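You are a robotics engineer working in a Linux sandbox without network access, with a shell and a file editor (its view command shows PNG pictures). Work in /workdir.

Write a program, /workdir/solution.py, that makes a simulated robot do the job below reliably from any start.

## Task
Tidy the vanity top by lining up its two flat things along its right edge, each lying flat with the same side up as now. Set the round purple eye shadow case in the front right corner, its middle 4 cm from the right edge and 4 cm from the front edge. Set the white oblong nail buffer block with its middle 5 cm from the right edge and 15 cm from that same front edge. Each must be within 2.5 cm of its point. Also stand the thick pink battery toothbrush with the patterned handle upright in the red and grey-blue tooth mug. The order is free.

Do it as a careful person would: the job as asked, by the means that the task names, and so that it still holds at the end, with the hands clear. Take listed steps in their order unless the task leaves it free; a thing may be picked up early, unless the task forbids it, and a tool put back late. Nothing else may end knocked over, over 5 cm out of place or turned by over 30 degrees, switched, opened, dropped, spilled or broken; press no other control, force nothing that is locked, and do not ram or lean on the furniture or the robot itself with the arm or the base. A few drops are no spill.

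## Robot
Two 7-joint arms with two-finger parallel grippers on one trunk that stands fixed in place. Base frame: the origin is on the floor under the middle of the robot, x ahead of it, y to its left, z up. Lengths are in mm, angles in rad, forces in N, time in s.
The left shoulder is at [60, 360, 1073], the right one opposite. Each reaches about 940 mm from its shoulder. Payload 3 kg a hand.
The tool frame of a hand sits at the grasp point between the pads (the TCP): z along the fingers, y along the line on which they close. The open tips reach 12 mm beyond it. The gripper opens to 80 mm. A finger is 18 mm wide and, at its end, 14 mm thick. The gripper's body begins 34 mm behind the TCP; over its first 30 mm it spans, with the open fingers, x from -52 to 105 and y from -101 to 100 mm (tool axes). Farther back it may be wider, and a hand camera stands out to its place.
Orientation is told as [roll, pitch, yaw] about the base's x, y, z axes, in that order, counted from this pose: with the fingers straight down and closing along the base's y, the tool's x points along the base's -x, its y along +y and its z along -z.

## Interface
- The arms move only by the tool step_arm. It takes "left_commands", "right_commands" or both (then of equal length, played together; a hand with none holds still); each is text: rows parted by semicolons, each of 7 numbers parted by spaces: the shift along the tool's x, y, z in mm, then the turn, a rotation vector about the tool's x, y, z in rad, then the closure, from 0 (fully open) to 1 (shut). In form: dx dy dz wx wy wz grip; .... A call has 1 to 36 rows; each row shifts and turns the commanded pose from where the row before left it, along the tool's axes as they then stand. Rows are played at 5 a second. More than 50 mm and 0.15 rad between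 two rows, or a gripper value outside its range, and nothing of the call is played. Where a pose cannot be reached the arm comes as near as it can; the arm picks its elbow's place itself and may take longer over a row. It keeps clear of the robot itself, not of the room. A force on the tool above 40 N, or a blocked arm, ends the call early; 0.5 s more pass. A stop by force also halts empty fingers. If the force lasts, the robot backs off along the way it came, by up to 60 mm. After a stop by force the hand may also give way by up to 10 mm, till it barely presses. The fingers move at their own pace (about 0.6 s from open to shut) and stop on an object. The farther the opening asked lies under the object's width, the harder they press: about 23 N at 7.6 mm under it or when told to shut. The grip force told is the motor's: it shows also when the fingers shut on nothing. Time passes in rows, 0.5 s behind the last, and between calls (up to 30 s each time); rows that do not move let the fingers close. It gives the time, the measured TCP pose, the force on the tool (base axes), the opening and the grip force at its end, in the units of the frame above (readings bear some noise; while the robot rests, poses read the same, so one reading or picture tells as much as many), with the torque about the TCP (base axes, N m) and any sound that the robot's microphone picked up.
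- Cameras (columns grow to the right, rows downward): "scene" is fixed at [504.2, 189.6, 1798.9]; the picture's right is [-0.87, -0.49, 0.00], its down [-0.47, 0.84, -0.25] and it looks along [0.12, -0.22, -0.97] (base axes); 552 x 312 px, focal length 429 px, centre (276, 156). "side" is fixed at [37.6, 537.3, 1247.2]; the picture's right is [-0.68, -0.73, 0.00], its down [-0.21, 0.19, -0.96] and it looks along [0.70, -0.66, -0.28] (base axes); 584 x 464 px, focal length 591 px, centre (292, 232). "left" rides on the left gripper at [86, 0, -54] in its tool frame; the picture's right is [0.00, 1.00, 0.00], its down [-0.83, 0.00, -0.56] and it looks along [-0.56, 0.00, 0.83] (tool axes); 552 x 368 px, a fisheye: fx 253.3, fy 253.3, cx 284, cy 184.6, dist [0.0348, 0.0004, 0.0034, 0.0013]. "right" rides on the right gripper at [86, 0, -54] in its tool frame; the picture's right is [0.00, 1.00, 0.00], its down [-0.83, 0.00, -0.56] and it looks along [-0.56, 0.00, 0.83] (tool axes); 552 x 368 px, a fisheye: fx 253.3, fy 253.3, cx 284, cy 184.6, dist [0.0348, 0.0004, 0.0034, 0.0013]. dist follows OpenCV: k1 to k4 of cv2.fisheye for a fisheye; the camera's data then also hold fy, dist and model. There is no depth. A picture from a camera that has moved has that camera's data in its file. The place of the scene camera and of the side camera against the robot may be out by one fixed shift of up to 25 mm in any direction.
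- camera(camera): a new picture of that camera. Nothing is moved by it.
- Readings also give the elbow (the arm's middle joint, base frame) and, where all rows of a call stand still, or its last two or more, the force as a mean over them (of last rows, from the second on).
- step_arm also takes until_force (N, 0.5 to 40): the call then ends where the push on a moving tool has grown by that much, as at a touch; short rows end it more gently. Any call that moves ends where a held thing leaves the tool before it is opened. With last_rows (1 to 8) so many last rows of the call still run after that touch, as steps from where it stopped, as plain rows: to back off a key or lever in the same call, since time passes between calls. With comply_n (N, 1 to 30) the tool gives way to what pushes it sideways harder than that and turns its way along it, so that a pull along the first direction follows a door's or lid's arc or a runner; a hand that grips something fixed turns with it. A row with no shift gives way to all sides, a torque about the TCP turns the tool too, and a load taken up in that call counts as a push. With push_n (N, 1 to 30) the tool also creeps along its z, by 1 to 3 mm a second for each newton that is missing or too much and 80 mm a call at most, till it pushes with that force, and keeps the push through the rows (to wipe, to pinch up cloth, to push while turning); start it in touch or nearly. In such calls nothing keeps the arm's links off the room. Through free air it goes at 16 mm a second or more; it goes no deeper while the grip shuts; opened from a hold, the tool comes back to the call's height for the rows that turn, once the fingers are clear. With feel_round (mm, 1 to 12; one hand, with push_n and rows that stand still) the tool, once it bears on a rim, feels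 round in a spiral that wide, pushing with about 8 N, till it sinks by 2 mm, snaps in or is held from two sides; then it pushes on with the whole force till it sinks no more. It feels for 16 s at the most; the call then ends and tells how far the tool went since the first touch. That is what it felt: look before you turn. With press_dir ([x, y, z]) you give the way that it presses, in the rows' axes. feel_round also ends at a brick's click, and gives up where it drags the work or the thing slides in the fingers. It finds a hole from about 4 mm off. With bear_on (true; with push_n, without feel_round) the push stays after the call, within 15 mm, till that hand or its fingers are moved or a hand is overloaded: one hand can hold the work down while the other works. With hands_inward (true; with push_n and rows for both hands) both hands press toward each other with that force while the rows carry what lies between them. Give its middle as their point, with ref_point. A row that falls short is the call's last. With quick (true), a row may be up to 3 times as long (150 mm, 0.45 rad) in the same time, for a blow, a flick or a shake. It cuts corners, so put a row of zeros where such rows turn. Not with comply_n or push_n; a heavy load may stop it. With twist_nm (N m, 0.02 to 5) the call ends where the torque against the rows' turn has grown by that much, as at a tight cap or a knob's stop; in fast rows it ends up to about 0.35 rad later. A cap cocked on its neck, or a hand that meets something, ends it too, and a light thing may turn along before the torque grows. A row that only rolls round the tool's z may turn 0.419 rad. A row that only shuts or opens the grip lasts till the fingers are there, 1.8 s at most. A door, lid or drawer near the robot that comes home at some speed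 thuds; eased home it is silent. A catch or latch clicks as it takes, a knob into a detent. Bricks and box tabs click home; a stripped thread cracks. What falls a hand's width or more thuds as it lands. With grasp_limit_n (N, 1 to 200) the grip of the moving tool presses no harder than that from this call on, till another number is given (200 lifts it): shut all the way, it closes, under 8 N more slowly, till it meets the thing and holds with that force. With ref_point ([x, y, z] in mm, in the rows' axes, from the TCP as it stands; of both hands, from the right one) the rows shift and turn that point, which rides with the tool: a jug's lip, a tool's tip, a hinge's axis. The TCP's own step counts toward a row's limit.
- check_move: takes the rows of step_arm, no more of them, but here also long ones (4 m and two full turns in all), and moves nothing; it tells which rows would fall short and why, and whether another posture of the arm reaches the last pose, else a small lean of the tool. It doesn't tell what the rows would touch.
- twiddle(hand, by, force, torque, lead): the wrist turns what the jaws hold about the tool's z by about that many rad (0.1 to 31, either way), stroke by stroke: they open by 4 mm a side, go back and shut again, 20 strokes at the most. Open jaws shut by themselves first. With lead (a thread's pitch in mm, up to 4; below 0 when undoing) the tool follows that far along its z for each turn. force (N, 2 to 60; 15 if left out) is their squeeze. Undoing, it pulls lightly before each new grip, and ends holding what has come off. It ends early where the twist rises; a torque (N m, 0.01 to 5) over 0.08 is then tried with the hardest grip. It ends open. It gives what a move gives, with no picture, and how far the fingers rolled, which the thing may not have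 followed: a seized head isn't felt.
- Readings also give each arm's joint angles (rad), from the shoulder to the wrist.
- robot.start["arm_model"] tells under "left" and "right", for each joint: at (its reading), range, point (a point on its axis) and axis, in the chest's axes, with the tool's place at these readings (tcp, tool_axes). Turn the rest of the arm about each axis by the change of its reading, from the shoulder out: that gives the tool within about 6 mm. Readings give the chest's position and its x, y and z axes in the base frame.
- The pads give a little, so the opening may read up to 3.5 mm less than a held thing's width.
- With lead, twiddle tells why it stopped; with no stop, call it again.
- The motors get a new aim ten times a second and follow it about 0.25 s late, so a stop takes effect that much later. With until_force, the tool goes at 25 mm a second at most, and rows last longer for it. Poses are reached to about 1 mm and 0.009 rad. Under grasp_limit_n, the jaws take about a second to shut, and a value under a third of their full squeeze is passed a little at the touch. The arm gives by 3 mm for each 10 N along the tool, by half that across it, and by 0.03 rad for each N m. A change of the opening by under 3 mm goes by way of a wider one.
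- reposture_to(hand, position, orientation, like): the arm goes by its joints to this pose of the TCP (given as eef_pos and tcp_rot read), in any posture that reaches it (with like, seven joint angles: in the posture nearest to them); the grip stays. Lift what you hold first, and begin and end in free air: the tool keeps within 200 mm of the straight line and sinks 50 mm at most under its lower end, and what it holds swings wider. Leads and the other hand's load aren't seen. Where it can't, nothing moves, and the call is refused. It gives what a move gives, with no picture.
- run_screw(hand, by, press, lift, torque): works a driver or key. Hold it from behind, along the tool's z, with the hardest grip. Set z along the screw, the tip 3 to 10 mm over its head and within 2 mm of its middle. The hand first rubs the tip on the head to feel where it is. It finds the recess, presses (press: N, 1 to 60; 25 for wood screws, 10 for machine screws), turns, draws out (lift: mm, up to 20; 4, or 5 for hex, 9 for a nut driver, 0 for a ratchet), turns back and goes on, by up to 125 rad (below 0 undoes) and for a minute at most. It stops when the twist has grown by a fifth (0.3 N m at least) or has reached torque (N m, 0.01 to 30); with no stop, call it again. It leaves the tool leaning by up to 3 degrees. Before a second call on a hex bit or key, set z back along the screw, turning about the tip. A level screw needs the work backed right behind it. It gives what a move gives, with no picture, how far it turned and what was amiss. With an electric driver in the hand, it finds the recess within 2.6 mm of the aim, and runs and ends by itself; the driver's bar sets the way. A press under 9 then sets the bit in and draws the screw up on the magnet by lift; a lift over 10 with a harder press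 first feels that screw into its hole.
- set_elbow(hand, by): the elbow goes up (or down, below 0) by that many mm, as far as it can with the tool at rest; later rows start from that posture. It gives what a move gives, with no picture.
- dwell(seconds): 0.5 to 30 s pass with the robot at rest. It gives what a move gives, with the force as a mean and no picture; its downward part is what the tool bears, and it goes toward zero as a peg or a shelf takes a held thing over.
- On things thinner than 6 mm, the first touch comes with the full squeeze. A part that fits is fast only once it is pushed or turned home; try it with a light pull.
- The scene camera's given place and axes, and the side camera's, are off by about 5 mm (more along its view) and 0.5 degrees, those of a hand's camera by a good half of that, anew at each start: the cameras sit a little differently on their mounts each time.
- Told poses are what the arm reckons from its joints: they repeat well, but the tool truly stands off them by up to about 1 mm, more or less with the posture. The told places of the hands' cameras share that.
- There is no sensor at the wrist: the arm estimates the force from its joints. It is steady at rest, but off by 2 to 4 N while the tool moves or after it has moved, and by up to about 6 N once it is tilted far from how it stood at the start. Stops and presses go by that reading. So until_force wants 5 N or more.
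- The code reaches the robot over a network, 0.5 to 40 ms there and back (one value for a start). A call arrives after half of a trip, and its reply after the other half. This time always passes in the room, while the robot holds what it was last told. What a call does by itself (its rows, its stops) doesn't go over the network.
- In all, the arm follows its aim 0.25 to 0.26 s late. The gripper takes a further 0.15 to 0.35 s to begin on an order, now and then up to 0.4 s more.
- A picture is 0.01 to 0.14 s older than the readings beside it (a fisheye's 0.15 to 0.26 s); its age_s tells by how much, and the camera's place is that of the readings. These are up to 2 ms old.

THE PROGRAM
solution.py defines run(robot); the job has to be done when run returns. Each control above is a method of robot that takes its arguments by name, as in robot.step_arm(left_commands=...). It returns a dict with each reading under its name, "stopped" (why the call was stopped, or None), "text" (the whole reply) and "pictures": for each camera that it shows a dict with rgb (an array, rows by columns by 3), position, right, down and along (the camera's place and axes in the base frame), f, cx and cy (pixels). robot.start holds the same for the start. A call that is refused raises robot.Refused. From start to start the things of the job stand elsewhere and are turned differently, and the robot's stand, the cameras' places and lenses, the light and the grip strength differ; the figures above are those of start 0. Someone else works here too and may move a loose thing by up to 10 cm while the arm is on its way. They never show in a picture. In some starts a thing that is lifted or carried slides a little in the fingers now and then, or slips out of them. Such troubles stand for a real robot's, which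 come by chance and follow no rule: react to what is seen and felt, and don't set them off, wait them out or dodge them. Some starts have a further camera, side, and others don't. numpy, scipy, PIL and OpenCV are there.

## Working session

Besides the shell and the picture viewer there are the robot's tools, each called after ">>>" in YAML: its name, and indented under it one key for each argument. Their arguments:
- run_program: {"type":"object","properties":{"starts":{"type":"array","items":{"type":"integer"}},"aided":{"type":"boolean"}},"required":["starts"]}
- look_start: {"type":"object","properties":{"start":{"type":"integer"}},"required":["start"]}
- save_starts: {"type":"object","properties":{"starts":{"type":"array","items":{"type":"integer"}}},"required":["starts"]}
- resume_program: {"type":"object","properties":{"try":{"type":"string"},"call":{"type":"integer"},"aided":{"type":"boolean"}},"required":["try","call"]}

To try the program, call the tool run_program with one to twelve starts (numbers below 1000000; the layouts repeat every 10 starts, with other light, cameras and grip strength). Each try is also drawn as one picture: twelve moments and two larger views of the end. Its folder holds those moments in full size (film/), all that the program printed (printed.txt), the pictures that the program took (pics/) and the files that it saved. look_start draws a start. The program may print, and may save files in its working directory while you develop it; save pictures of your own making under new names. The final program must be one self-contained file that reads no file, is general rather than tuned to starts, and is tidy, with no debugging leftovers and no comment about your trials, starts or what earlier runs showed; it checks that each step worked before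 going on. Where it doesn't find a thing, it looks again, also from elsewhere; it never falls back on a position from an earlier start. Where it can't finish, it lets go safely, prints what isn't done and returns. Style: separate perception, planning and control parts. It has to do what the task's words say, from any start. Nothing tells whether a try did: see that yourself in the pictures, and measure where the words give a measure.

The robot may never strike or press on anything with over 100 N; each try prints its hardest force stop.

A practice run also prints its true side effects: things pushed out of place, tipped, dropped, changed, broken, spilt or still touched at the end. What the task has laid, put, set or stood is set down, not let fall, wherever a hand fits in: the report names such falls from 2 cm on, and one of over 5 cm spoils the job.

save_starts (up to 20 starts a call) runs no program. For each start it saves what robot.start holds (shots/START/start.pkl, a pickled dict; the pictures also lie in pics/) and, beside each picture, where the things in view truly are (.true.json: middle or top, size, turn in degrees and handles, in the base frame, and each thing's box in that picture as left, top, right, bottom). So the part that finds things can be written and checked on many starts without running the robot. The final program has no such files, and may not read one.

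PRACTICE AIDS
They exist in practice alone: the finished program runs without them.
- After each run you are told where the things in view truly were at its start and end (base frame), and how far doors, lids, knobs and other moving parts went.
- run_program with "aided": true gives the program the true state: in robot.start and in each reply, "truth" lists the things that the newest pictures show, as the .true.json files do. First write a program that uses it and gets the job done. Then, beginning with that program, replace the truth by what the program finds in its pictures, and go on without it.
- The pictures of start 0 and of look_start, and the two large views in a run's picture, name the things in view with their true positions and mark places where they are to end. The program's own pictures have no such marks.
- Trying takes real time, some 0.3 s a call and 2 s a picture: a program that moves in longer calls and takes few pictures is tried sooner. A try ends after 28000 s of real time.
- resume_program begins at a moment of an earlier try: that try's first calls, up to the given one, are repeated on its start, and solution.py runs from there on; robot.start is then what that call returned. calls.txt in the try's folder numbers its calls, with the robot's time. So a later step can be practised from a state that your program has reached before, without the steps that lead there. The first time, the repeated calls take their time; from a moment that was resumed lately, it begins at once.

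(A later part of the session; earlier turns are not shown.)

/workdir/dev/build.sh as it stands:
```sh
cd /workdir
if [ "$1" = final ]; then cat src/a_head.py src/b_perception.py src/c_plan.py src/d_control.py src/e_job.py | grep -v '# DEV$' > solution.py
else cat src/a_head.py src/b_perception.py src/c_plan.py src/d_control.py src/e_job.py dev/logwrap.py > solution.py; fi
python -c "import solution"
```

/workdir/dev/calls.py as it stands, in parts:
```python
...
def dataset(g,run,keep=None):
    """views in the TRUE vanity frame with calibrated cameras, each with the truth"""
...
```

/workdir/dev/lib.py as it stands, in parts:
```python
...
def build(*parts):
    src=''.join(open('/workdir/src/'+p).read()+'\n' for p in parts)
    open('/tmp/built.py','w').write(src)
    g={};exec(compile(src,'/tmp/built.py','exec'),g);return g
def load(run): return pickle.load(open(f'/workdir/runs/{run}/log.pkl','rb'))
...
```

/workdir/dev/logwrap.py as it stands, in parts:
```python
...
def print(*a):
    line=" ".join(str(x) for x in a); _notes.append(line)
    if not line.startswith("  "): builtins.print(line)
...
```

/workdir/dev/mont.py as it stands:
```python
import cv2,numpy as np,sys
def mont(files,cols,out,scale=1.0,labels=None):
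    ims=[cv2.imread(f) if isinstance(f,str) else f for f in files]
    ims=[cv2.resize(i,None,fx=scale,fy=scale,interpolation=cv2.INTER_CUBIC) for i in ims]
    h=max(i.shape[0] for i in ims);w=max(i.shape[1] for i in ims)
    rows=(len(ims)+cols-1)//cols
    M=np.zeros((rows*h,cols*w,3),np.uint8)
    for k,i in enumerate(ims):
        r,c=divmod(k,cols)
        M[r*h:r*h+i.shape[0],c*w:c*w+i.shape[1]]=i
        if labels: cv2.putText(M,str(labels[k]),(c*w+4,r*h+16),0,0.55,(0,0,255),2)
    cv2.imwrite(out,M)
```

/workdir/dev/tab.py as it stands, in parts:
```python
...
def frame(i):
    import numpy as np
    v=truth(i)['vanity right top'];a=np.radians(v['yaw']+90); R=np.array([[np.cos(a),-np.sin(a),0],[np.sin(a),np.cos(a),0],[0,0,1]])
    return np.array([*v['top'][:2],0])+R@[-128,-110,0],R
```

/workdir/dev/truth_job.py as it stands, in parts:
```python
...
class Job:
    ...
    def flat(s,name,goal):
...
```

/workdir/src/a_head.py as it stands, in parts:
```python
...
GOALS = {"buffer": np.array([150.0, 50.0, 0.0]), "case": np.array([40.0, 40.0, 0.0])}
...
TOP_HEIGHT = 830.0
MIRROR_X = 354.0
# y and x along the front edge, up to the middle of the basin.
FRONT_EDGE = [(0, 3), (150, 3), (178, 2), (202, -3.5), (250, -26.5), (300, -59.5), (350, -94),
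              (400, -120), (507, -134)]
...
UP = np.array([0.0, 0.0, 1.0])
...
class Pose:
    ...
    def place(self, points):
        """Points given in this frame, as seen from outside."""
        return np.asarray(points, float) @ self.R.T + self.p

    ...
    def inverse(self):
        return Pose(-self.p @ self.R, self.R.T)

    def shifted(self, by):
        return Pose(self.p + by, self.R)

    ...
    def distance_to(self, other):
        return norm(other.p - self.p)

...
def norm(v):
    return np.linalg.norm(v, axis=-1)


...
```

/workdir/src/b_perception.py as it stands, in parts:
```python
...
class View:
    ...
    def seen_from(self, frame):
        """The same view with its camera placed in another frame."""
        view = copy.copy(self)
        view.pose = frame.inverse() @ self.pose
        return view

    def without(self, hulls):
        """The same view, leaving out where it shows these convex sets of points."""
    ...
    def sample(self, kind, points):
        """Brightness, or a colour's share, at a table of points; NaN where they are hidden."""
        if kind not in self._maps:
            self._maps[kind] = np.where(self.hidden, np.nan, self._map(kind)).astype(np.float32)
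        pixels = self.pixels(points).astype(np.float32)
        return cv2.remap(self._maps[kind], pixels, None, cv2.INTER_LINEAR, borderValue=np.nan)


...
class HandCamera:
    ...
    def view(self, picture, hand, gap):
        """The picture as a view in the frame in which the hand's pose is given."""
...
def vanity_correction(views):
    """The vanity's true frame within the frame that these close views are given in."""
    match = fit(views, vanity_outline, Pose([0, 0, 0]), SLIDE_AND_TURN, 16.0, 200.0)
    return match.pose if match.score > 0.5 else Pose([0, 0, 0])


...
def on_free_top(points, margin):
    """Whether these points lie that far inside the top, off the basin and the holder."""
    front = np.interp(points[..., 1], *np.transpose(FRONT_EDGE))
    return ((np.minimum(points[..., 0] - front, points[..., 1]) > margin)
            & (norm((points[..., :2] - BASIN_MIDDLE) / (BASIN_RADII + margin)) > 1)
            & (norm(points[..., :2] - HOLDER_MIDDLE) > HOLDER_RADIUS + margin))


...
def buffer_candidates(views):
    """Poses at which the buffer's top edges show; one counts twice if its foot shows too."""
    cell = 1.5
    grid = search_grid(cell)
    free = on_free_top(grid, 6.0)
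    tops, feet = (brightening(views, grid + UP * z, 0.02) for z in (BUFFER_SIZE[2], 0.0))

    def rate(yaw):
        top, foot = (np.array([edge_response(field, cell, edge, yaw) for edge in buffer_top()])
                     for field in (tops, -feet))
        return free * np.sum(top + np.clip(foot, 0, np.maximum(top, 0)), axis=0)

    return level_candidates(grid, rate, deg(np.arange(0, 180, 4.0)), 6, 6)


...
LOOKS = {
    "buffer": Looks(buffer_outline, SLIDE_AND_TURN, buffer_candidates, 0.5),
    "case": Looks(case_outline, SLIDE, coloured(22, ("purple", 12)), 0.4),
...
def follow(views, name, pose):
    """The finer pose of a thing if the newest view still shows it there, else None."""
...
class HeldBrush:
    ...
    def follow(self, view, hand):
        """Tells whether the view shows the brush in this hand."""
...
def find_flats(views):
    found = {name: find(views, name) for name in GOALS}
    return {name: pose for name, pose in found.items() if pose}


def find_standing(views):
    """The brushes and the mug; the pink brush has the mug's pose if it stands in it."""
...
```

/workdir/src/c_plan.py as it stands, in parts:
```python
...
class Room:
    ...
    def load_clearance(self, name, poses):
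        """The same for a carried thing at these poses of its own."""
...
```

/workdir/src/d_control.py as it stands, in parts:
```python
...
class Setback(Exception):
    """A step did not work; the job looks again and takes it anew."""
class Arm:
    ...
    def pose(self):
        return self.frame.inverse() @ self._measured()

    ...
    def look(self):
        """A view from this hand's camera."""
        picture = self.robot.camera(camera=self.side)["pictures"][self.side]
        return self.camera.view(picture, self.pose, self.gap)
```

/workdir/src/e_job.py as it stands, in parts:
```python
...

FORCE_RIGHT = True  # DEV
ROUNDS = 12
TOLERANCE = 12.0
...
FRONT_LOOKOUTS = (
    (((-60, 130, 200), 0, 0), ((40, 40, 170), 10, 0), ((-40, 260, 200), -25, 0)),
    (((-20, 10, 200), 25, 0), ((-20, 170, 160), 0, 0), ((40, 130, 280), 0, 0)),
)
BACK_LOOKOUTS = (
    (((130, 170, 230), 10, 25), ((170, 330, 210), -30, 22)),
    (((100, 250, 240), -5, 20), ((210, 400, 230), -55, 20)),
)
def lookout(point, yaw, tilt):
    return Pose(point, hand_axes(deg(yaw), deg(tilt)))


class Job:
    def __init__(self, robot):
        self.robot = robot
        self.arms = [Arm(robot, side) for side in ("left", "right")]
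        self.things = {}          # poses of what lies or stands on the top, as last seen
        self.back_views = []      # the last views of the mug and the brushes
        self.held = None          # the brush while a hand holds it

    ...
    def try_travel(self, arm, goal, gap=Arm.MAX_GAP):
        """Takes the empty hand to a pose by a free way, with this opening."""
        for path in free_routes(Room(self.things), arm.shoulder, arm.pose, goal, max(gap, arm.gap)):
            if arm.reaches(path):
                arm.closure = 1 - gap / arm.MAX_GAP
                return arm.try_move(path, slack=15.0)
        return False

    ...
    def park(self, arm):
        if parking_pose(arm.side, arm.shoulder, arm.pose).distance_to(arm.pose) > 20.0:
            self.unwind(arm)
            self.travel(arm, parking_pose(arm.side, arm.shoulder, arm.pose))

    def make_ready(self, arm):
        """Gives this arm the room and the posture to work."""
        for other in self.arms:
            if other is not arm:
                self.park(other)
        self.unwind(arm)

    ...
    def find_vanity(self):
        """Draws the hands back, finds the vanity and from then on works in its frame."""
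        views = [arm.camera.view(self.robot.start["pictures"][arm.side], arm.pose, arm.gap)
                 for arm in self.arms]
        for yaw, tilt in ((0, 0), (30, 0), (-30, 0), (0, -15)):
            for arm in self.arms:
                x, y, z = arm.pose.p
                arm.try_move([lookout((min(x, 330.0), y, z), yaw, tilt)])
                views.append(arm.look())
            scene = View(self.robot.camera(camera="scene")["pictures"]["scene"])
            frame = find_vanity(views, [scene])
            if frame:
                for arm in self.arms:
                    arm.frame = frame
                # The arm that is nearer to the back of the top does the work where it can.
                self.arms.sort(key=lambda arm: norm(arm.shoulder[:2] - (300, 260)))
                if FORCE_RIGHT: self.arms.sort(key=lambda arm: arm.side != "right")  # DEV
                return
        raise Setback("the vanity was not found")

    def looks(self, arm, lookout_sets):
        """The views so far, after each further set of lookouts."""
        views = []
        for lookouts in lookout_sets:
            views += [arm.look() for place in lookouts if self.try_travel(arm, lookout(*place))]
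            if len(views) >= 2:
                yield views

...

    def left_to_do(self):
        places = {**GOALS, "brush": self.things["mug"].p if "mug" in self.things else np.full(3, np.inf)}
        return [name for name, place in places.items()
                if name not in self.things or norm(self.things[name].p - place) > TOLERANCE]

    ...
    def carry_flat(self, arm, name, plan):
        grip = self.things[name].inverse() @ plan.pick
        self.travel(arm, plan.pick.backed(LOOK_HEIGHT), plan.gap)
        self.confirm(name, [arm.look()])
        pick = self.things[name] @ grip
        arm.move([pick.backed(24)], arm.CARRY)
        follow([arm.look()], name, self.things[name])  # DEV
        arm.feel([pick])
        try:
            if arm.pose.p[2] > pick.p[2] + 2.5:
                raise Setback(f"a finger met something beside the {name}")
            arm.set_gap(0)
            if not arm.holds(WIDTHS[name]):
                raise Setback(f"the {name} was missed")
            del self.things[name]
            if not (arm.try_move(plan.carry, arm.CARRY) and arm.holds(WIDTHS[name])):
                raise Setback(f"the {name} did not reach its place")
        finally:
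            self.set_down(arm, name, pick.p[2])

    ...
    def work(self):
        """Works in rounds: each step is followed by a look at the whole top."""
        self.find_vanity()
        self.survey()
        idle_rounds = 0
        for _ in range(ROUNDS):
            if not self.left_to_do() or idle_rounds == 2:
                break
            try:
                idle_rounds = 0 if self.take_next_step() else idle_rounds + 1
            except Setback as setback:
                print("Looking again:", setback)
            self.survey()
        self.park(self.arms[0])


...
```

>>> run_program:
  starts: [65,66,61,67]
  aided: true

```text
start 65: the program ran to its end; ended at 172 s after 119 calls; force stops 0; side effects: none; picture: runs/018_start65/film.png
truly, at the start (base frame, mm): nail buffer middle [402.0, 59.0, 838.0], turned -90.0 degrees; vanity right top top [500.0, -50.0, 830.0], turned -90.0 degrees; eye shadow case middle [506.0, 41.0, 835.0], turned 95.0 degrees; battery toothbrush middle [706.0, 107.0, 919.0], turned -90.0 degrees; tooth mug middle [689.0, 28.0, 893.0], turned -90.0 degrees; lotion bottle pump middle [666.0, -368.0, 1033.0], slid to -0.0 (shut 0.0, open 13.0); lotion bottle pump middle [567.0, -376.0, 993.0], slid to -0.0 (shut 0.0, open 13.0); mouth rinse bottle flip lid middle [654.0, -91.0, 1000.0], turned to -0.0 degrees (shut 0.0, open 150.0); deodorant can cap middle [524.0, -498.0, 961.0], turned -80.0 degrees; washbasin tap lever middle [677.0, 348.0, 937.0], turned to -0.0 degrees (shut 0.0, open 28.0); hairspray can cap middle [622.0, -500.0, 951.0], turned -90.0 degrees; toothbrush middle [623.0, -103.0, 938.0], turned -122.0 degrees; toothbrush middle [610.0, -91.0, 938.0], turned -141.0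 degrees; dry shampoo can cap middle [678.0, -555.0, 991.0], turned -90.0 degrees; mousse can cap middle [684.0, -488.0, 931.0], turned -90.0 degrees; toothbrush middle [602.0, -74.0, 938.0], turned -165.0 degrees
truly, at the end (base frame, mm): nail buffer middle [524.0, -109.0, 838.0], turned -180.0 degrees; vanity right top top [500.0, -50.0, 830.0], turned -90.0 degrees; eye shadow case middle [411.0, -121.0, 835.0], turned 65.0 degrees; battery toothbrush middle [690.0, 23.0, 923.0], turned -110.0 degrees; tooth mug middle [689.0, 28.0, 893.0], turned -90.0 degrees; lotion bottle pump middle [567.0, -376.0, 993.0], slid to -0.0 (shut 0.0, open 13.0); deodorant can cap middle [524.0, -498.0, 961.0], turned -80.0 degrees; lotion bottle pump middle [666.0, -368.0, 1033.0], slid to -0.0 (shut 0.0, open 13.0); sun spray bottle cap middle [518.0, -588.0, 946.0], turned -90.0 degrees; deodorant can cap middle [518.0, -412.0, 856.0], turned -90.0 degrees; hairspray can cap middle [622.0, -500.0, 951.0], turned -90.0 degrees; lotion bottle middle [574.0, -378.0, 866.0], turned -105.0 degrees; deodorant can middle [524.0, -498.0, 863.0], turned -80.0 degrees; dry shampoo can cap middle [678.0, -555.0, 991.0], turned -90.0 degrees; deodorant can middle [518.0, -412.0, 811.0], turned -90.0 degrees; mousse can cap middle [684.0, -488.0, 931.0], turned -90.0 degrees
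truly, parts that move: lotion bottle pump slides from 0 (shut) to 13 (open) mm: -0 at the start, -0 to -0 on the way, -0 at the end; mouth rinse bottle flip lid turns from 0 (shut) to 150 (open) degrees: -0 at the start, -0 to -0 on the way, -0 at the end; washbasin tap lever turns from 0 (shut) to 28 (open) degrees: -0 at the start, -0 to -0 on the way, -0 at the end; eye shadow case lid turns from 0 (shut) to 125 (open) degrees: -0 at the start, -0 to 0.1 on the way, 0.1 at the end
Done.

start 66: the program ran to its end; ended at 206 s after 143 calls; force stops 0; side effects: none; picture: runs/018_start66/film.png
truly, at the start (base frame, mm): nail buffer middle [460.0, -6.0, 838.0], turned -90.0 degrees; vanity right top top [550.0, 0.0, 830.0], turned -90.0 degrees; eye shadow case middle [549.0, 95.0, 835.0], turned -109.0 degrees; battery toothbrush middle [756.0, 157.0, 919.0], turned -90.0 degrees; tooth mug middle [739.0, 78.0, 893.0], turned -90.0 degrees; lotion bottle pump middle [617.0, -326.0, 993.0], slid to -0.0 (shut 0.0, open 13.0); washbasin tap lever middle [727.0, 398.0, 937.0], turned to -0.0 degrees (shut 0.0, open 28.0); lotion bottle pump middle [716.0, -318.0, 1033.0], slid to -0.0 (shut 0.0, open 13.0); mouth rinse bottle flip lid middle [704.0, -41.0, 1000.0], turned to -0.0 degrees (shut 0.0, open 150.0); toothbrush middle [660.0, -41.0, 938.0], turned -141.0 degrees; toothbrush middle [673.0, -53.0, 938.0], turned -122.0 degrees; toothbrush middle [652.0, -24.0, 938.0], turned -165.0 degrees; toothbrush middle [651.0, -8.0, 938.0], turned 175.0 degrees; toothbrush middle [656.0, 9.0, 938.0], turned 153.0 degrees; deodorant can cap middle [574.0, -448.0, 961.0], turned -80.0 degrees; toothbrush middle [722.0, 28.0, 938.0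], turned 60.0 degrees
truly, at the end (base frame, mm): nail buffer middle [570.0, -59.0, 838.0], turned -180.0 degrees; vanity right top top [550.0, 0.0, 830.0], turned -90.0 degrees; eye shadow case middle [460.0, -71.0, 835.0], turned -139.0 degrees; battery toothbrush middle [734.0, 89.0, 923.0], turned -119.0 degrees; tooth mug middle [742.0, 76.0, 893.0], turned -90.0 degrees; lotion bottle pump middle [617.0, -326.0, 993.0], slid to -0.0 (shut 0.0, open 13.0); deodorant can cap middle [574.0, -448.0, 961.0], turned -80.0 degrees; lotion bottle pump middle [716.0, -318.0, 1033.0], slid to -0.0 (shut 0.0, open 13.0); sun spray bottle cap middle [568.0, -538.0, 946.0], turned -90.0 degrees; deodorant can cap middle [568.0, -362.0, 856.0], turned -90.0 degrees; hairspray can cap middle [672.0, -450.0, 951.0], turned -90.0 degrees; lotion bottle middle [624.0, -328.0, 866.0], turned -105.0 degrees; deodorant can middle [574.0, -448.0, 863.0], turned -80.0 degrees; dry shampoo can cap middle [728.0, -505.0, 991.0], turned -90.0 degrees; deodorant can middle [568.0, -362.0, 811.0], turned -90.0 degrees; mousse can cap middle [734.0, -438.0, 931.0], turned -90.0 degrees
truly, parts that move: lotion bottle pump slides from 0 (shut) to 13 (open) mm: -0 at the start, -0 to -0 on the way, -0 at the end; washbasin tap lever turns from 0 (shut) to 28 (open) degrees: -0 at the start, -0 to -0 on the way, -0 at the end; mouth rinse bottle flip lid turns from 0 (shut) to 150 (open) degrees: -0 at the start, -0 to -0 on the way, -0 at the end; eye shadow case lid turns from 0 (shut) to 125 (open) degrees: -0 at the start, -0 to 0.1 on the way, 0.1 at the end
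Looking again: the buffer was missed
Done.

start 61: the program ran to its end; ended at 270 s after 198 calls; force stops 0; side effects: none; picture: runs/018_start61/film.png
truly, at the start (base frame, mm): nail buffer middle [555.0, -122.0, 838.0], turned -90.0 degrees; vanity right top top [600.0, -50.0, 830.0], turned -90.0 degrees; eye shadow case middle [612.0, 34.0, 835.0], turned -83.0 degrees; battery toothbrush middle [806.0, 107.0, 919.0], turned -90.0 degrees; tooth mug middle [789.0, 28.0, 893.0], turned -90.0 degrees; lotion bottle pump middle [667.0, -376.0, 993.0], slid to -0.0 (shut 0.0, open 13.0); mouth rinse bottle flip lid middle [754.0, -91.0, 1000.0], turned to -0.0 degrees (shut 0.0, open 150.0); toothbrush middle [710.0, -91.0, 938.0], turned -141.0 degrees; toothbrush middle [702.0, -74.0, 938.0], turned -165.0 degrees; toothbrush middle [723.0, -103.0, 938.0], turned -122.0 degrees; lotion bottle pump middle [766.0, -368.0, 1033.0], slid to -0.0 (shut 0.0, open 13.0); washbasin tap lever middle [777.0, 348.0, 937.0], turned to -0.0 degrees (shut 0.0, open 28.0); toothbrush middle [701.0, -58.0, 938.0], turned 175.0 degrees; toothbrush middle [706.0, -41.0, 938.0], turned 153.0 degrees; eye shadow case lid middle [612.0, 34.0, 843.0], turned to -0.0 degrees (shut 0.0, open 125.0); toothbrush middle [772.0, -22.0, 938.0], turned 60.0 degrees
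truly, at the end (base frame, mm): nail buffer middle [620.0, -109.0, 838.0], turned -180.0 degrees; vanity right top top [600.0, -50.0, 830.0], turned -90.0 degrees; eye shadow case middle [512.0, -120.0, 835.0], turned -112.0 degrees; battery toothbrush middle [792.0, 22.0, 923.0], turned -110.0 degrees; tooth mug middle [789.0, 28.0, 893.0], turned -90.0 degrees; lotion bottle pump middle [667.0, -376.0, 993.0], slid to -0.0 (shut 0.0, open 13.0); deodorant can cap middle [624.0, -498.0, 961.0], turned -80.0 degrees; lotion bottle pump middle [766.0, -368.0, 1033.0], slid to -0.0 (shut 0.0, open 13.0); sun spray bottle cap middle [618.0, -588.0, 946.0], turned -90.0 degrees; deodorant can cap middle [618.0, -412.0, 856.0], turned -90.0 degrees; hairspray can cap middle [722.0, -500.0, 951.0], turned -90.0 degrees; lotion bottle middle [674.0, -378.0, 866.0], turned -105.0 degrees; deodorant can middle [624.0, -498.0, 863.0], turned -80.0 degrees; dry shampoo can cap middle [778.0, -555.0, 991.0], turned -90.0 degrees; mousse can cap middle [784.0, -488.0, 931.0], turned -90.0 degrees; deodorant can middle [618.0, -412.0, 811.0], turned -90.0 degrees
truly, parts that move: lotion bottle pump slides from 0 (shut) to 13 (open) mm: -0 at the start, -0 to -0 on the way, -0 at the end; mouth rinse bottle flip lid turns from 0 (shut) to 150 (open) degrees: -0 at the start, -0 to -0 on the way, -0 at the end; washbasin tap lever turns from 0 (shut) to 28 (open) degrees: -0 at the start, -0 to -0 on the way, -0 at the end; eye shadow case lid turns from 0 (shut) to 125 (open) degrees: -0 at the start, -0 to -0 on the way, -0 at the end
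Looking again: the buffer is not where it was
Looking again: the buffer is not where it was
Looking again: the buffer is not where it was
Looking again: the buffer is not where it was
Done.

start 67: the program ran to its end; ended at 16 s after 219 calls; force stops 0; side effects: none; picture: runs/018_start67/film.png
truly, at the start (base frame, mm): nail buffer middle [377.0, 488.0, 838.0], turned -45.0 degrees; vanity right top top [459.0, 531.0, 830.0], turned -45.0 degrees; eye shadow case middle [439.0, 650.0, 835.0], turned 130.0 degrees; battery toothbrush middle [494.0, 787.0, 919.0], turned -45.0 degrees; tooth mug middle [538.0, 719.0, 893.0], turned -45.0 degrees; toothbrush middle [528.0, 612.0, 938.0], turned -161.0 degrees; toothbrush middle [536.0, 597.0, 938.0], turned -140.0 degrees; mouth rinse bottle flip lid middle [598.0, 611.0, 1000.0], turned to -0.0 degrees (shut 0.0, open 150.0); toothbrush middle [549.0, 585.0, 938.0], turned -120.0 degrees; toothbrush middle [566.0, 579.0, 938.0], turned -96.0 degrees; toothbrush middle [583.0, 580.0, 938.0], turned -77.0 degrees; toothbrush middle [561.0, 672.0, 938.0], turned 105.0 degrees; toothpaste tube middle [544.0, 639.0, 920.0], turned 30.0 degrees; mouth rinse bottle middle [598.0, 611.0, 917.0], turned -45.0 degrees; toothpaste tube middle [592.0, 653.0, 938.0], turned -40.0 degrees; toothbrush middle [619.0, 637.0, 938.0], turned 12.0 degrees
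truly, at the end (base frame, mm): nail buffer middle [377.0, 488.0, 838.0], turned -45.0 degrees; vanity right top top [459.0, 531.0, 830.0], turned -45.0 degrees; eye shadow case middle [439.0, 650.0, 835.0], turned 130.0 degrees; battery toothbrush middle [494.0, 787.0, 919.0], turned -45.0 degrees; tooth mug middle [538.0, 719.0, 893.0], turned -45.0 degrees; washbasin tap lever middle [303.0, 937.0, 937.0], turned to -0.0 degrees (shut 0.0, open 28.0); hand lotion bottle pump middle [136.0, 1129.0, 1029.0], slid to -0.0 (shut 0.0, open 13.0)
truly, parts that move: mouth rinse bottle flip lid turns from 0 (shut) to 150 (open) degrees: -0 at the start, -0 to -0 on the way, -0 at the end; eye shadow case lid turns from 0 (shut) to 125 (open) degrees: -0 at the start, -0 to -0 on the way, -0 at the end; washbasin tap lever turns from 0 (shut) to 28 (open) degrees: -0 at the start, -0 to -0 on the way, -0 at the end; hand lotion bottle pump slides from 0 (shut) to 13 (open) mm: -0 at the start, -0 to -0 on the way, -0 at the end
Not done: buffer, case, brush
```

```bash
cd /workdir; grep -h "follow buffer\|follow case" runs/018_start6[156]/notes.txt | tr '\n' ';'; cat > dev/flatdata.py <<'E'
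import sys,glob,os
sys.path.insert(0,'/workdir/dev')
from calls import *
g=build('a_head.py','b_perception.py')
out=[]
for run in sorted(os.path.basename(p) for pat in sys.argv[1:] for p in glob.glob('runs/'+pat)):
    for l in dataset(g,run,('flat',)):
        name='buffer' if l['gap']<55 else 'case'
        c,yaw,tilt=l['T'][name]
        out.append(dict(run=run,i=l['i'],hand=(l['hand'].p,l['hand'].R),pic=l['pic'],gap=l['gap'],cam=(l['view'].pose.p,l['view'].pose.R),name=name,centre=c,yaw=yaw))
pickle.dump(out,open('dev/flat.pkl','wb'));print(len(out))
E
python3 dev/flatdata.py '01[2-8]_*'; python3 - <<'E'
import sys,cv2
sys.path.insert(0,'/workdir/dev')
from calls import *
D=pickle.load(open('dev/flat.pkl','rb'))
sel=[d for d in D if d['run']=='018_start61']
sel=[sel[0],sel[4],sel[5],sel[7]]+[d for d in D if d['run']=='016_start43' and d['name']=='buffer'][:2]
ims=[cv2.resize(d['pic']['rgb'][...,::-1],None,fx=.85,fy=.85) for d in sel]
cv2.imwrite('/tmp/a.png',np.vstack([np.hstack(ims[:3]),np.hstack(ims[3:])]))
E
```

```text
  follow buffer [-2.3  0.6] [0.42 1.  ];  follow buffer [1.7 2.1] [0.43 1.  ];  follow buffer [-1.9  1.4] [0.42 1.  ];  follow buffer [1.3 2.4] [0.44 1.  ];  follow buffer [0.5 2.7] [0.53 1.  ];  follow buffer [-3.1 -1.4] [0.39 1.  ];  follow case [0.2 1.2] [0.57 1.  ];  follow case [-0.3  0.2] [0.5 1. ];  follow buffer [-1.4 -1.2] [0.82 1.  ];  follow buffer [-2.2  0. ] [0.57 1.  ];  follow case [-2.   1.6] [0.67 1.  ];  follow case [-0.3  0.5] [0.66 1.  ];  follow buffer [ 0.4 -5.3] [0.59 1.  ];  follow buffer [-1.5  3.3] [0.19 1.  ];  follow buffer [-0.1  1.9] [0.64 1.  ];  follow buffer [-2.4 -1.8] [0.45 1.  ];  follow case [-2.7  2. ] [0.66 1.  ];  follow case [0.  0.8] [0.64 1.  ];124
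```

View /tmp/a.png

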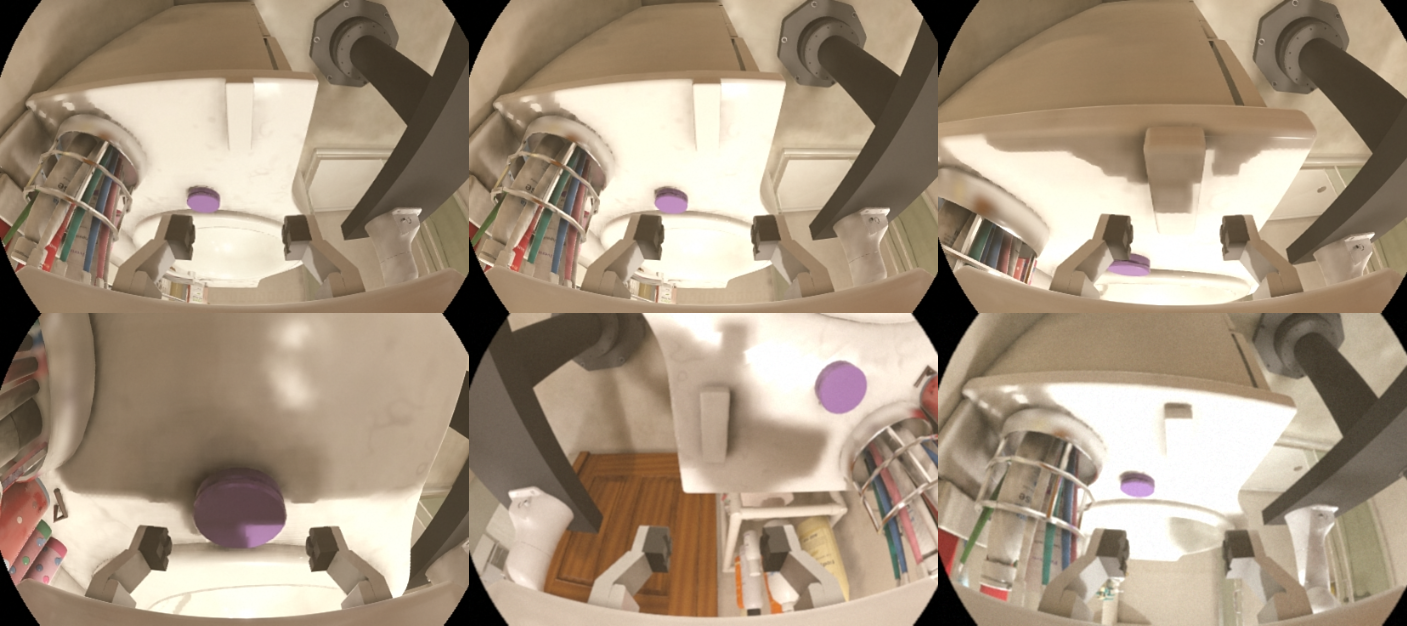

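```bash
cd /workdir; cat > dev/frontdata.py <<'E'
import sys,glob,os
sys.path.insert(0,'/workdir/dev')
from calls import *
g=build('a_head.py','b_perception.py')
out=[]
for run in sorted(os.path.basename(p) for pat in sys.argv[1:] for p in glob.glob('runs/'+pat)):
    D=dataset(g,run,('survey',));groups=[[]]
    for l in D:
        if l['hand'].p[0]<60 and not(groups[-1] and l['i']-groups[-1][-1]['i']>5): groups[-1].append(l)
        elif groups[-1]: groups.append([l] if l['hand'].p[0]<60 else [])
    groups=[G for G in groups if len(G)>=3]
    keep=[];
    for G in groups:
        c=G[0]['T']['buffer'][0]
        if any(np.linalg.norm(c-k)<10 for k in keep): continue
        keep.append(c)
        out.append(dict(run=run,i=G[0]['i'],centre=c,yaw=G[0]['T']['buffer'][1],views=[dict(hand=(l['hand'].p,l['hand'].R),pic=l['pic'],gap=l['gap'],cam=(l['view'].pose.p,l['view'].pose.R)) for l in G[:3]]))
pickle.dump(out,open('dev/front.pkl','wb'));print(len(out))
E
python3 dev/frontdata.py '01[5-8]_*'; cat > /tmp/f.py <<'E'
import sys,time
sys.path.insert(0,'/workdir/dev')
from calls import *
g=build('a_head.py','b_perception.py');g['print']=lambda *a:None
Pose=g['Pose'];UP=g['UP']
D=pickle.load(open('dev/front.pkl','rb'))
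def mk(d,gain):
    H=Pose(*d['hand']);pic=dict(d['pic'],rgb=np.clip(d['pic']['rgb']*gain,0,255));v=g['View'](pic);v.pose=H.inverse()@Pose(*d['cam'])
    return v.without(g['hand_hulls'](d['gap'])).seen_from(H.inverse())
for gain in map(float,sys.argv[1:]):
  R=[]
  for d in D:
    V=[mk(x,gain) for x in d['views']]
    lv=[np.exp(np.nanmedian(v.sample('light',g['level_grid']((-30,30),(-30,30),0,4)+[*d['centre'][:2],0])))-6 for v in V]
    M=[g['refit'](V,'buffer',s,20.) for s in g['buffer_candidates'](V)]
    t=max([m.score for m in M if np.linalg.norm((m.pose.p-d['centre'])[:2])<7],default=0)
    r=max([g['weight'](m) for m in M if np.linalg.norm((m.pose.p-d['centre'])[:2])>20],default=0)
    R.append((round(t,2),round(r,2),d['run'][4:],d['centre'][:2].round(),np.round(lv)))
  R.sort(key=lambda r:r[0]-r[1]);print('gain',gain,'true min',min(r[0] for r in R),'rival max',max(r[1] for r in R),'brightest',max(np.mean(r[4]) for r in R),'below .5:',sum(r[0]<.5 for r in R),'lost',sum(r[0]<r[1] for r in R))
  for r in R[:6]: print('  ',*r)
E
time python3 /tmp/f.py 1.0 1.1 1.2
```

```text
60
Still running in the background as job /tmp/bash_jobs.1000/969f84bfc203 (pid 4490).
```

```bash
cat /tmp/bash_jobs.1000/969f84bfc203/stdout /tmp/bash_jobs.1000/969f84bfc203/stderr
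```

```text
60
gain 1.0 true min 0.6 rival max 0.52 brightest 240.66667 below .5: 0 lost 0
   0.66 0.49 start54 [152.  52.] [225. 235. 228.]
   0.66 0.48 start43 [153.  51.] [207. 229. 211.]
   0.7 0.48 start53 [153.  51.] [212. 189. 224.]
   0.6 0.38 start57 [150.  50.] [233. 241. 223.]
   0.76 0.52 start52 [152.  51.] [192. 201. 202.]
   0.72 0.48 start53 [153.  50.] [212. 189. 224.]
gain 1.1 true min 0.5 rival max 0.52 brightest 255.0 below .5: 0 lost 0
   0.5 0.39 start57 [150.  50.] [250. 253. 241.]
   0.62 0.49 start54 [152.  52.] [247. 254. 249.]
   0.62 0.48 start51 [153.  49.] [249. 249. 250.]
   0.65 0.48 start43 [153.  51.] [227. 247. 232.]
   0.68 0.49 start53 [153.  51.] [233. 208. 245.]
   0.62 0.41 start50 [151.  51.] [234. 244. 251.]
gain 1.2 true min 0.33 rival max 0.52 brightest 255.0 below .5: 8 lost 3
   0.4 0.47 start51 [153.  49.] [255. 255. 255.]
   0.33 0.38 start57 [150.  50.] [255. 255. 252.]
   0.45 0.49 start54 [152.  52.] [255. 255. 255.]
   0.48 0.4 start50 [151.  51.] [249. 253. 255.]
   0.57 0.48 start43 [153.  51.] [244. 255. 247.]
   0.44 0.35 start45 [151.  50.] [255. 253. 255.]

real	13m58.785s
user	13m54.843s
sys	0m3.528s
```

```bash
cd /workdir; cat > /tmp/f2.py <<'E'
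import sys,time
sys.path.insert(0,'/workdir/dev')
from calls import *
g=build('a_head.py','b_perception.py');g['print']=lambda *a:None
Pose=g['Pose'];UP=g['UP']
D=pickle.load(open('dev/front.pkl','rb'))
def mk(d,gain=1):
    H=Pose(*d['hand']);pic=dict(d['pic'],rgb=np.clip(d['pic']['rgb']*gain,0,255));v=g['View'](pic);v.pose=H.inverse()@Pose(*d['cam'])
    return v.without(g['hand_hulls'](d['gap'])).seen_from(H.inverse())
lv={}
for d in D:
    if np.linalg.norm(d['centre'][:2]-[150,50])<10:
        V=[mk(x) for x in d['views']]
        lv[d['run'][9:]]=int(np.mean([np.exp(np.nanmedian(v.sample('light',g['level_grid']((-30,30),(-30,30),0,4)+[150,50,0])))-6 for v in V]))
        if d['run'] in('017_start54','016_start43','016_start51','016_start52','017_start57'):
            M=[g['refit'](V,'buffer',s,20.) for s in g['buffer_candidates'](V)]
            print(d['run'],[(tuple(m.pose.p[:2].round()),round(np.degrees(m.pose.yaw)),round(float(m.score),2)) for m in M])
print(sorted(lv.values()))
# single views
D=pickle.load(open('dev/flat.pkl','rb'));rng=np.random.default_rng(0)
for name in('buffer','case'):
  for near in (0,1):
    T=[];G=[];E=[]
    for d in D:
        if d['name']!=name or (d['hand'][0][2]<60)!=near: continue
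        v=mk(d);p=g['level_pose'](*d['centre'][:2],d['yaw'])
        H=Pose(*d['hand'])
        if np.linalg.norm((H.place([0,0,24 if near else 135])-p.p)[:2])>35: continue
        m=g['refit']([v],name,p.shifted([*rng.normal(0,1.5,2),0]));T.append(m.score);E.append(m.pose.distance_to(p))
        for k in range(3):
            a=rng.uniform(0,6.28);q=p.shifted(g['heading'](a)*rng.uniform(50,80))
            if g['on_free_top'](q.p,25): G.append(g['refit']([v],name,q).score)
    if T: print(name,near,len(T),'true',np.sort(T)[:8]*100,'err',np.sort(E)[-4:],'gone',np.sort(G)[-6:]*100)
E
time python3 /tmp/f2.py
```

```text
016_start43 [((153.0, 53.0), 2, 0.66), ((298.0, 17.0), -1, 0.32), ((235.0, 167.0), -3, 0.31), ((300.0, 211.0), 124, 0.41), ((342.0, 207.0), 103, 0.21), ((325.0, 213.0), 60, 0.48)]
016_start51 [((153.0, 48.0), 0, 0.72), ((190.0, 150.0), 139, 0.16), ((300.0, 13.0), 4, 0.34), ((206.0, 188.0), -6, 0.21), ((334.0, 205.0), 93, 0.16), ((121.0, 18.0), 84, 0.34)]
016_start52 [((151.0, 52.0), 1, 0.76), ((294.0, 20.0), 2, 0.31), ((345.0, 205.0), 103, 0.24), ((321.0, 212.0), 59, 0.52), ((155.0, 207.0), 41, 0.34), ((118.0, 22.0), 82, 0.4)]
017_start54 [((151.0, 54.0), 1, 0.66), ((293.0, 17.0), -1, 0.31), ((321.0, 211.0), 59, 0.49), ((331.0, 205.0), 91, 0.19), ((220.0, 157.0), 10, 0.24), ((211.0, 181.0), 34, 0.27)]
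017_start57 [((148.0, 51.0), 1, 0.6), ((293.0, 18.0), 3, 0.36), ((294.0, 209.0), 124, 0.39), ((356.0, 215.0), 133, 0.25), ((233.0, 197.0), 106, 0.27), ((208.0, 43.0), 52, 0.14)]
[182, 195, 202, 203, 204, 206, 207, 208, 212, 213, 214, 215, 215, 218, 221, 222, 223, 224, 228, 228, 230, 232, 232]
buffer 0 73 true [37.7 40.3 41.3 43.1 44.2 44.6 45.  45.2] err [3.1 3.2 3.4 3.5] gone [50.1 50.2 53.2 54.  55.6 59.5]
buffer 1 3 true [39.7 45.3 55.8] err [2.3 3.  4.1] gone [12.3 15.  21.9 26.6]
case 0 43 true [50.1 52.8 58.1 58.8 59.6 61.7 64.4 64.9] err [2.2 2.3 2.5 2.7] gone [0.6 0.6 0.7 1.  2.7 6.3]
case 1 3 true [50.3 64.1 65.4] err [0.9 2.  2.3] gone [0.  0.  0.2 0.2 0.2 0.2]
real	0m37.318s
user	0m36.872s
sys	0m0.400s
```

```bash
cd /workdir; python3 - <<'E'
p='src/e_job.py'; s=open(p).read()
s=s.replace('''        follow([arm.look()], name, self.things[name])  # DEV
''','').replace("FORCE_RIGHT = True","FORCE_RIGHT = False")
a=s.index("    def looks("); b=s.index("    def left_to_do")
s=s[:a]+'''    def looks(self, lookout_sets):
        """An arm's views so far after each further set of lookouts, then the other arm's."""
        for arm in self.arms:
            self.make_ready(arm)
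            views = []
            for lookouts in lookout_sets:
                new = [arm.look() for place in lookouts if self.try_travel(arm, lookout(*place))]
                views = views + new
                if new and len(views) >= 2:
                    yield views

    def survey(self):
        """Finds all things anew; while one is missing, looks again from elsewhere."""
        things, correction = {}, Pose([0, 0, 0])
        for views in self.looks(FRONT_LOOKOUTS):
            correction = vanity_correction(views)
            things.update(find_flats([view.seen_from(correction) for view in views]))
            if things.keys() >= GOALS.keys():
                break
        for arm in self.arms:
            arm.frame = arm.frame @ correction
        print("  frame", arm.frame.p.round(1), np.degrees(arm.frame.yaw).round(2))  # DEV
        for self.back_views in self.looks(BACK_LOOKOUTS):
            things.update(find_standing(self.back_views))
            if things.keys() >= {"brush", "mug"}:
                break
        self.things = things

    def confirm(self, name, views):
        """Notes a thing's finer pose.  If the newest view misses it, a survey has the last word."""
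        pose = follow(views, name, self.things[name])
        if pose:
            self.things[name] = pose
        elif name not in self.doubted or self.doubted[name].distance_to(self.things[name]) > TOLERANCE:
            self.doubted[name] = self.things[name]
            raise Setback(f"the {name} is not seen where it was")

'''+s[b:]
s=s.replace('''        self.back_views = [] ''','''        self.doubted = {}         # poses at which a close look did not show a thing
        self.back_views = [] ''')
s=s.replace('''        self.park(self.arms[0])
''','''        for arm in self.arms:
            self.park(arm)
''')
s=s.replace('''    except Setback as setback:
        print("Stopping:", setback)''','''    except (Setback, robot.Refused) as trouble:
        print("Stopping:", trouble)''')
open(p,'w').write(s)
p='src/b_perception.py'; s=open(p).read()
s=s.replace("free = on_free_top(grid, 6.0)","free = on_free_top(grid, 6.0) & (grid[..., 0] < FREE_DEPTH)")
s=s.replace("buffer_candidates, 0.5)","buffer_candidates, 0.45)")
open(p,'w').write(s)
p='src/a_head.py'; s=open(p).read()
s=s.replace("MIRROR_X = 354.0\n","MIRROR_X = 354.0\nFREE_DEPTH = 285.0       # behind this, the things that stand leave no room for the buffer\n")
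open(p,'w').write(s)
E
bash dev/build.sh; cat > /tmp/cov.py <<'E'
import sys,time
sys.path.insert(0,'/workdir/dev')
from calls import *
g=build('a_head.py','b_perception.py','c_plan.py')
Pose=g['Pose'];UP=g['UP'];lp=g['level_pose']
name=sys.argv[1];sh=np.array([-460.,470,243])
base={'brush':Pose([334,267,0]),'green brush':Pose([336,237,0]),'mug':Pose([317,188,0])}
room=g['Room'](base)
print(name,'y:',list(range(20,281,20)))
for x in range(280,0,-20):
    row=''
    for y in range(20,281,20):
        at=lp(x,y,np.pi/2 if name=='buffer' else 0)
        pts=at.place(g['SPHERES'][name][:,:3])
        if room.load_clearance(name,[at])<1 or not g['on_free_top'](pts,0).all(): row+=' .';continue
        plan=next(g['flat_transfers'](dict(base,**{name:at}),name,g['GOALS'][name],sh),None)
        row+=' +' if plan else ' X'
    print('%3d'%x,row,flush=True)
E
(timeout 560 python3 /tmp/cov.py buffer > /tmp/c1.txt &  timeout 560 python3 /tmp/cov.py case > /tmp/c2.txt; wait); cat /tmp/c1.txt /tmp/c2.txt
```

```text
buffer y: [20, 40, 60, 80, 100, 120, 140, 160, 180, 200, 220, 240, 260, 280]
280  . . . . . . . . . . . . . .
260  . . . . . . . . . . X . . .
240  . . . . . . . . . X . . . .
220  . . . . . . . . X X . . . .
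200  . X X X X X X X X . . . . .
180  . X X X X X X + + . . . . .
160  . X X X X X + + + . . . . .
140  . X X X X X + + + . . . . .
120  . + X X X + + + + . . . . .
100  . + + + + + + + + . . . . .
 80  . + + + + + + + + . . . . .
 60  . + + + + + + + + + . . . .
 40  . + + + + + + + + + . . . .
 20  . + + + + + + + + + + . . .
case y: [20, 40, 60, 80, 100, 120, 140, 160, 180, 200, 220, 240, 260, 280]
280  . . . . . . . . . . . X . .
260  . . . . . . . . . X X + . .
240  . . . . . . . . X + + . . .
220  + . . . . . . . + + + . . .
200  + + . . . . + + + + . . . .
180  + + + + + + + + + + . . . .
160  + + + + + + + + + + . . . .
140  + + + + + + + + + + . . . .
120  + + + + + + + + + + . . . .
100  + + + + + + + + + + . . . .
 80  + + + + + + + + + + . . . .
 60  + + + + + + + + + + + . . .
 40  + + + + + + + + + + + . . .
 20  . . . . . . . . + + + + . .
```

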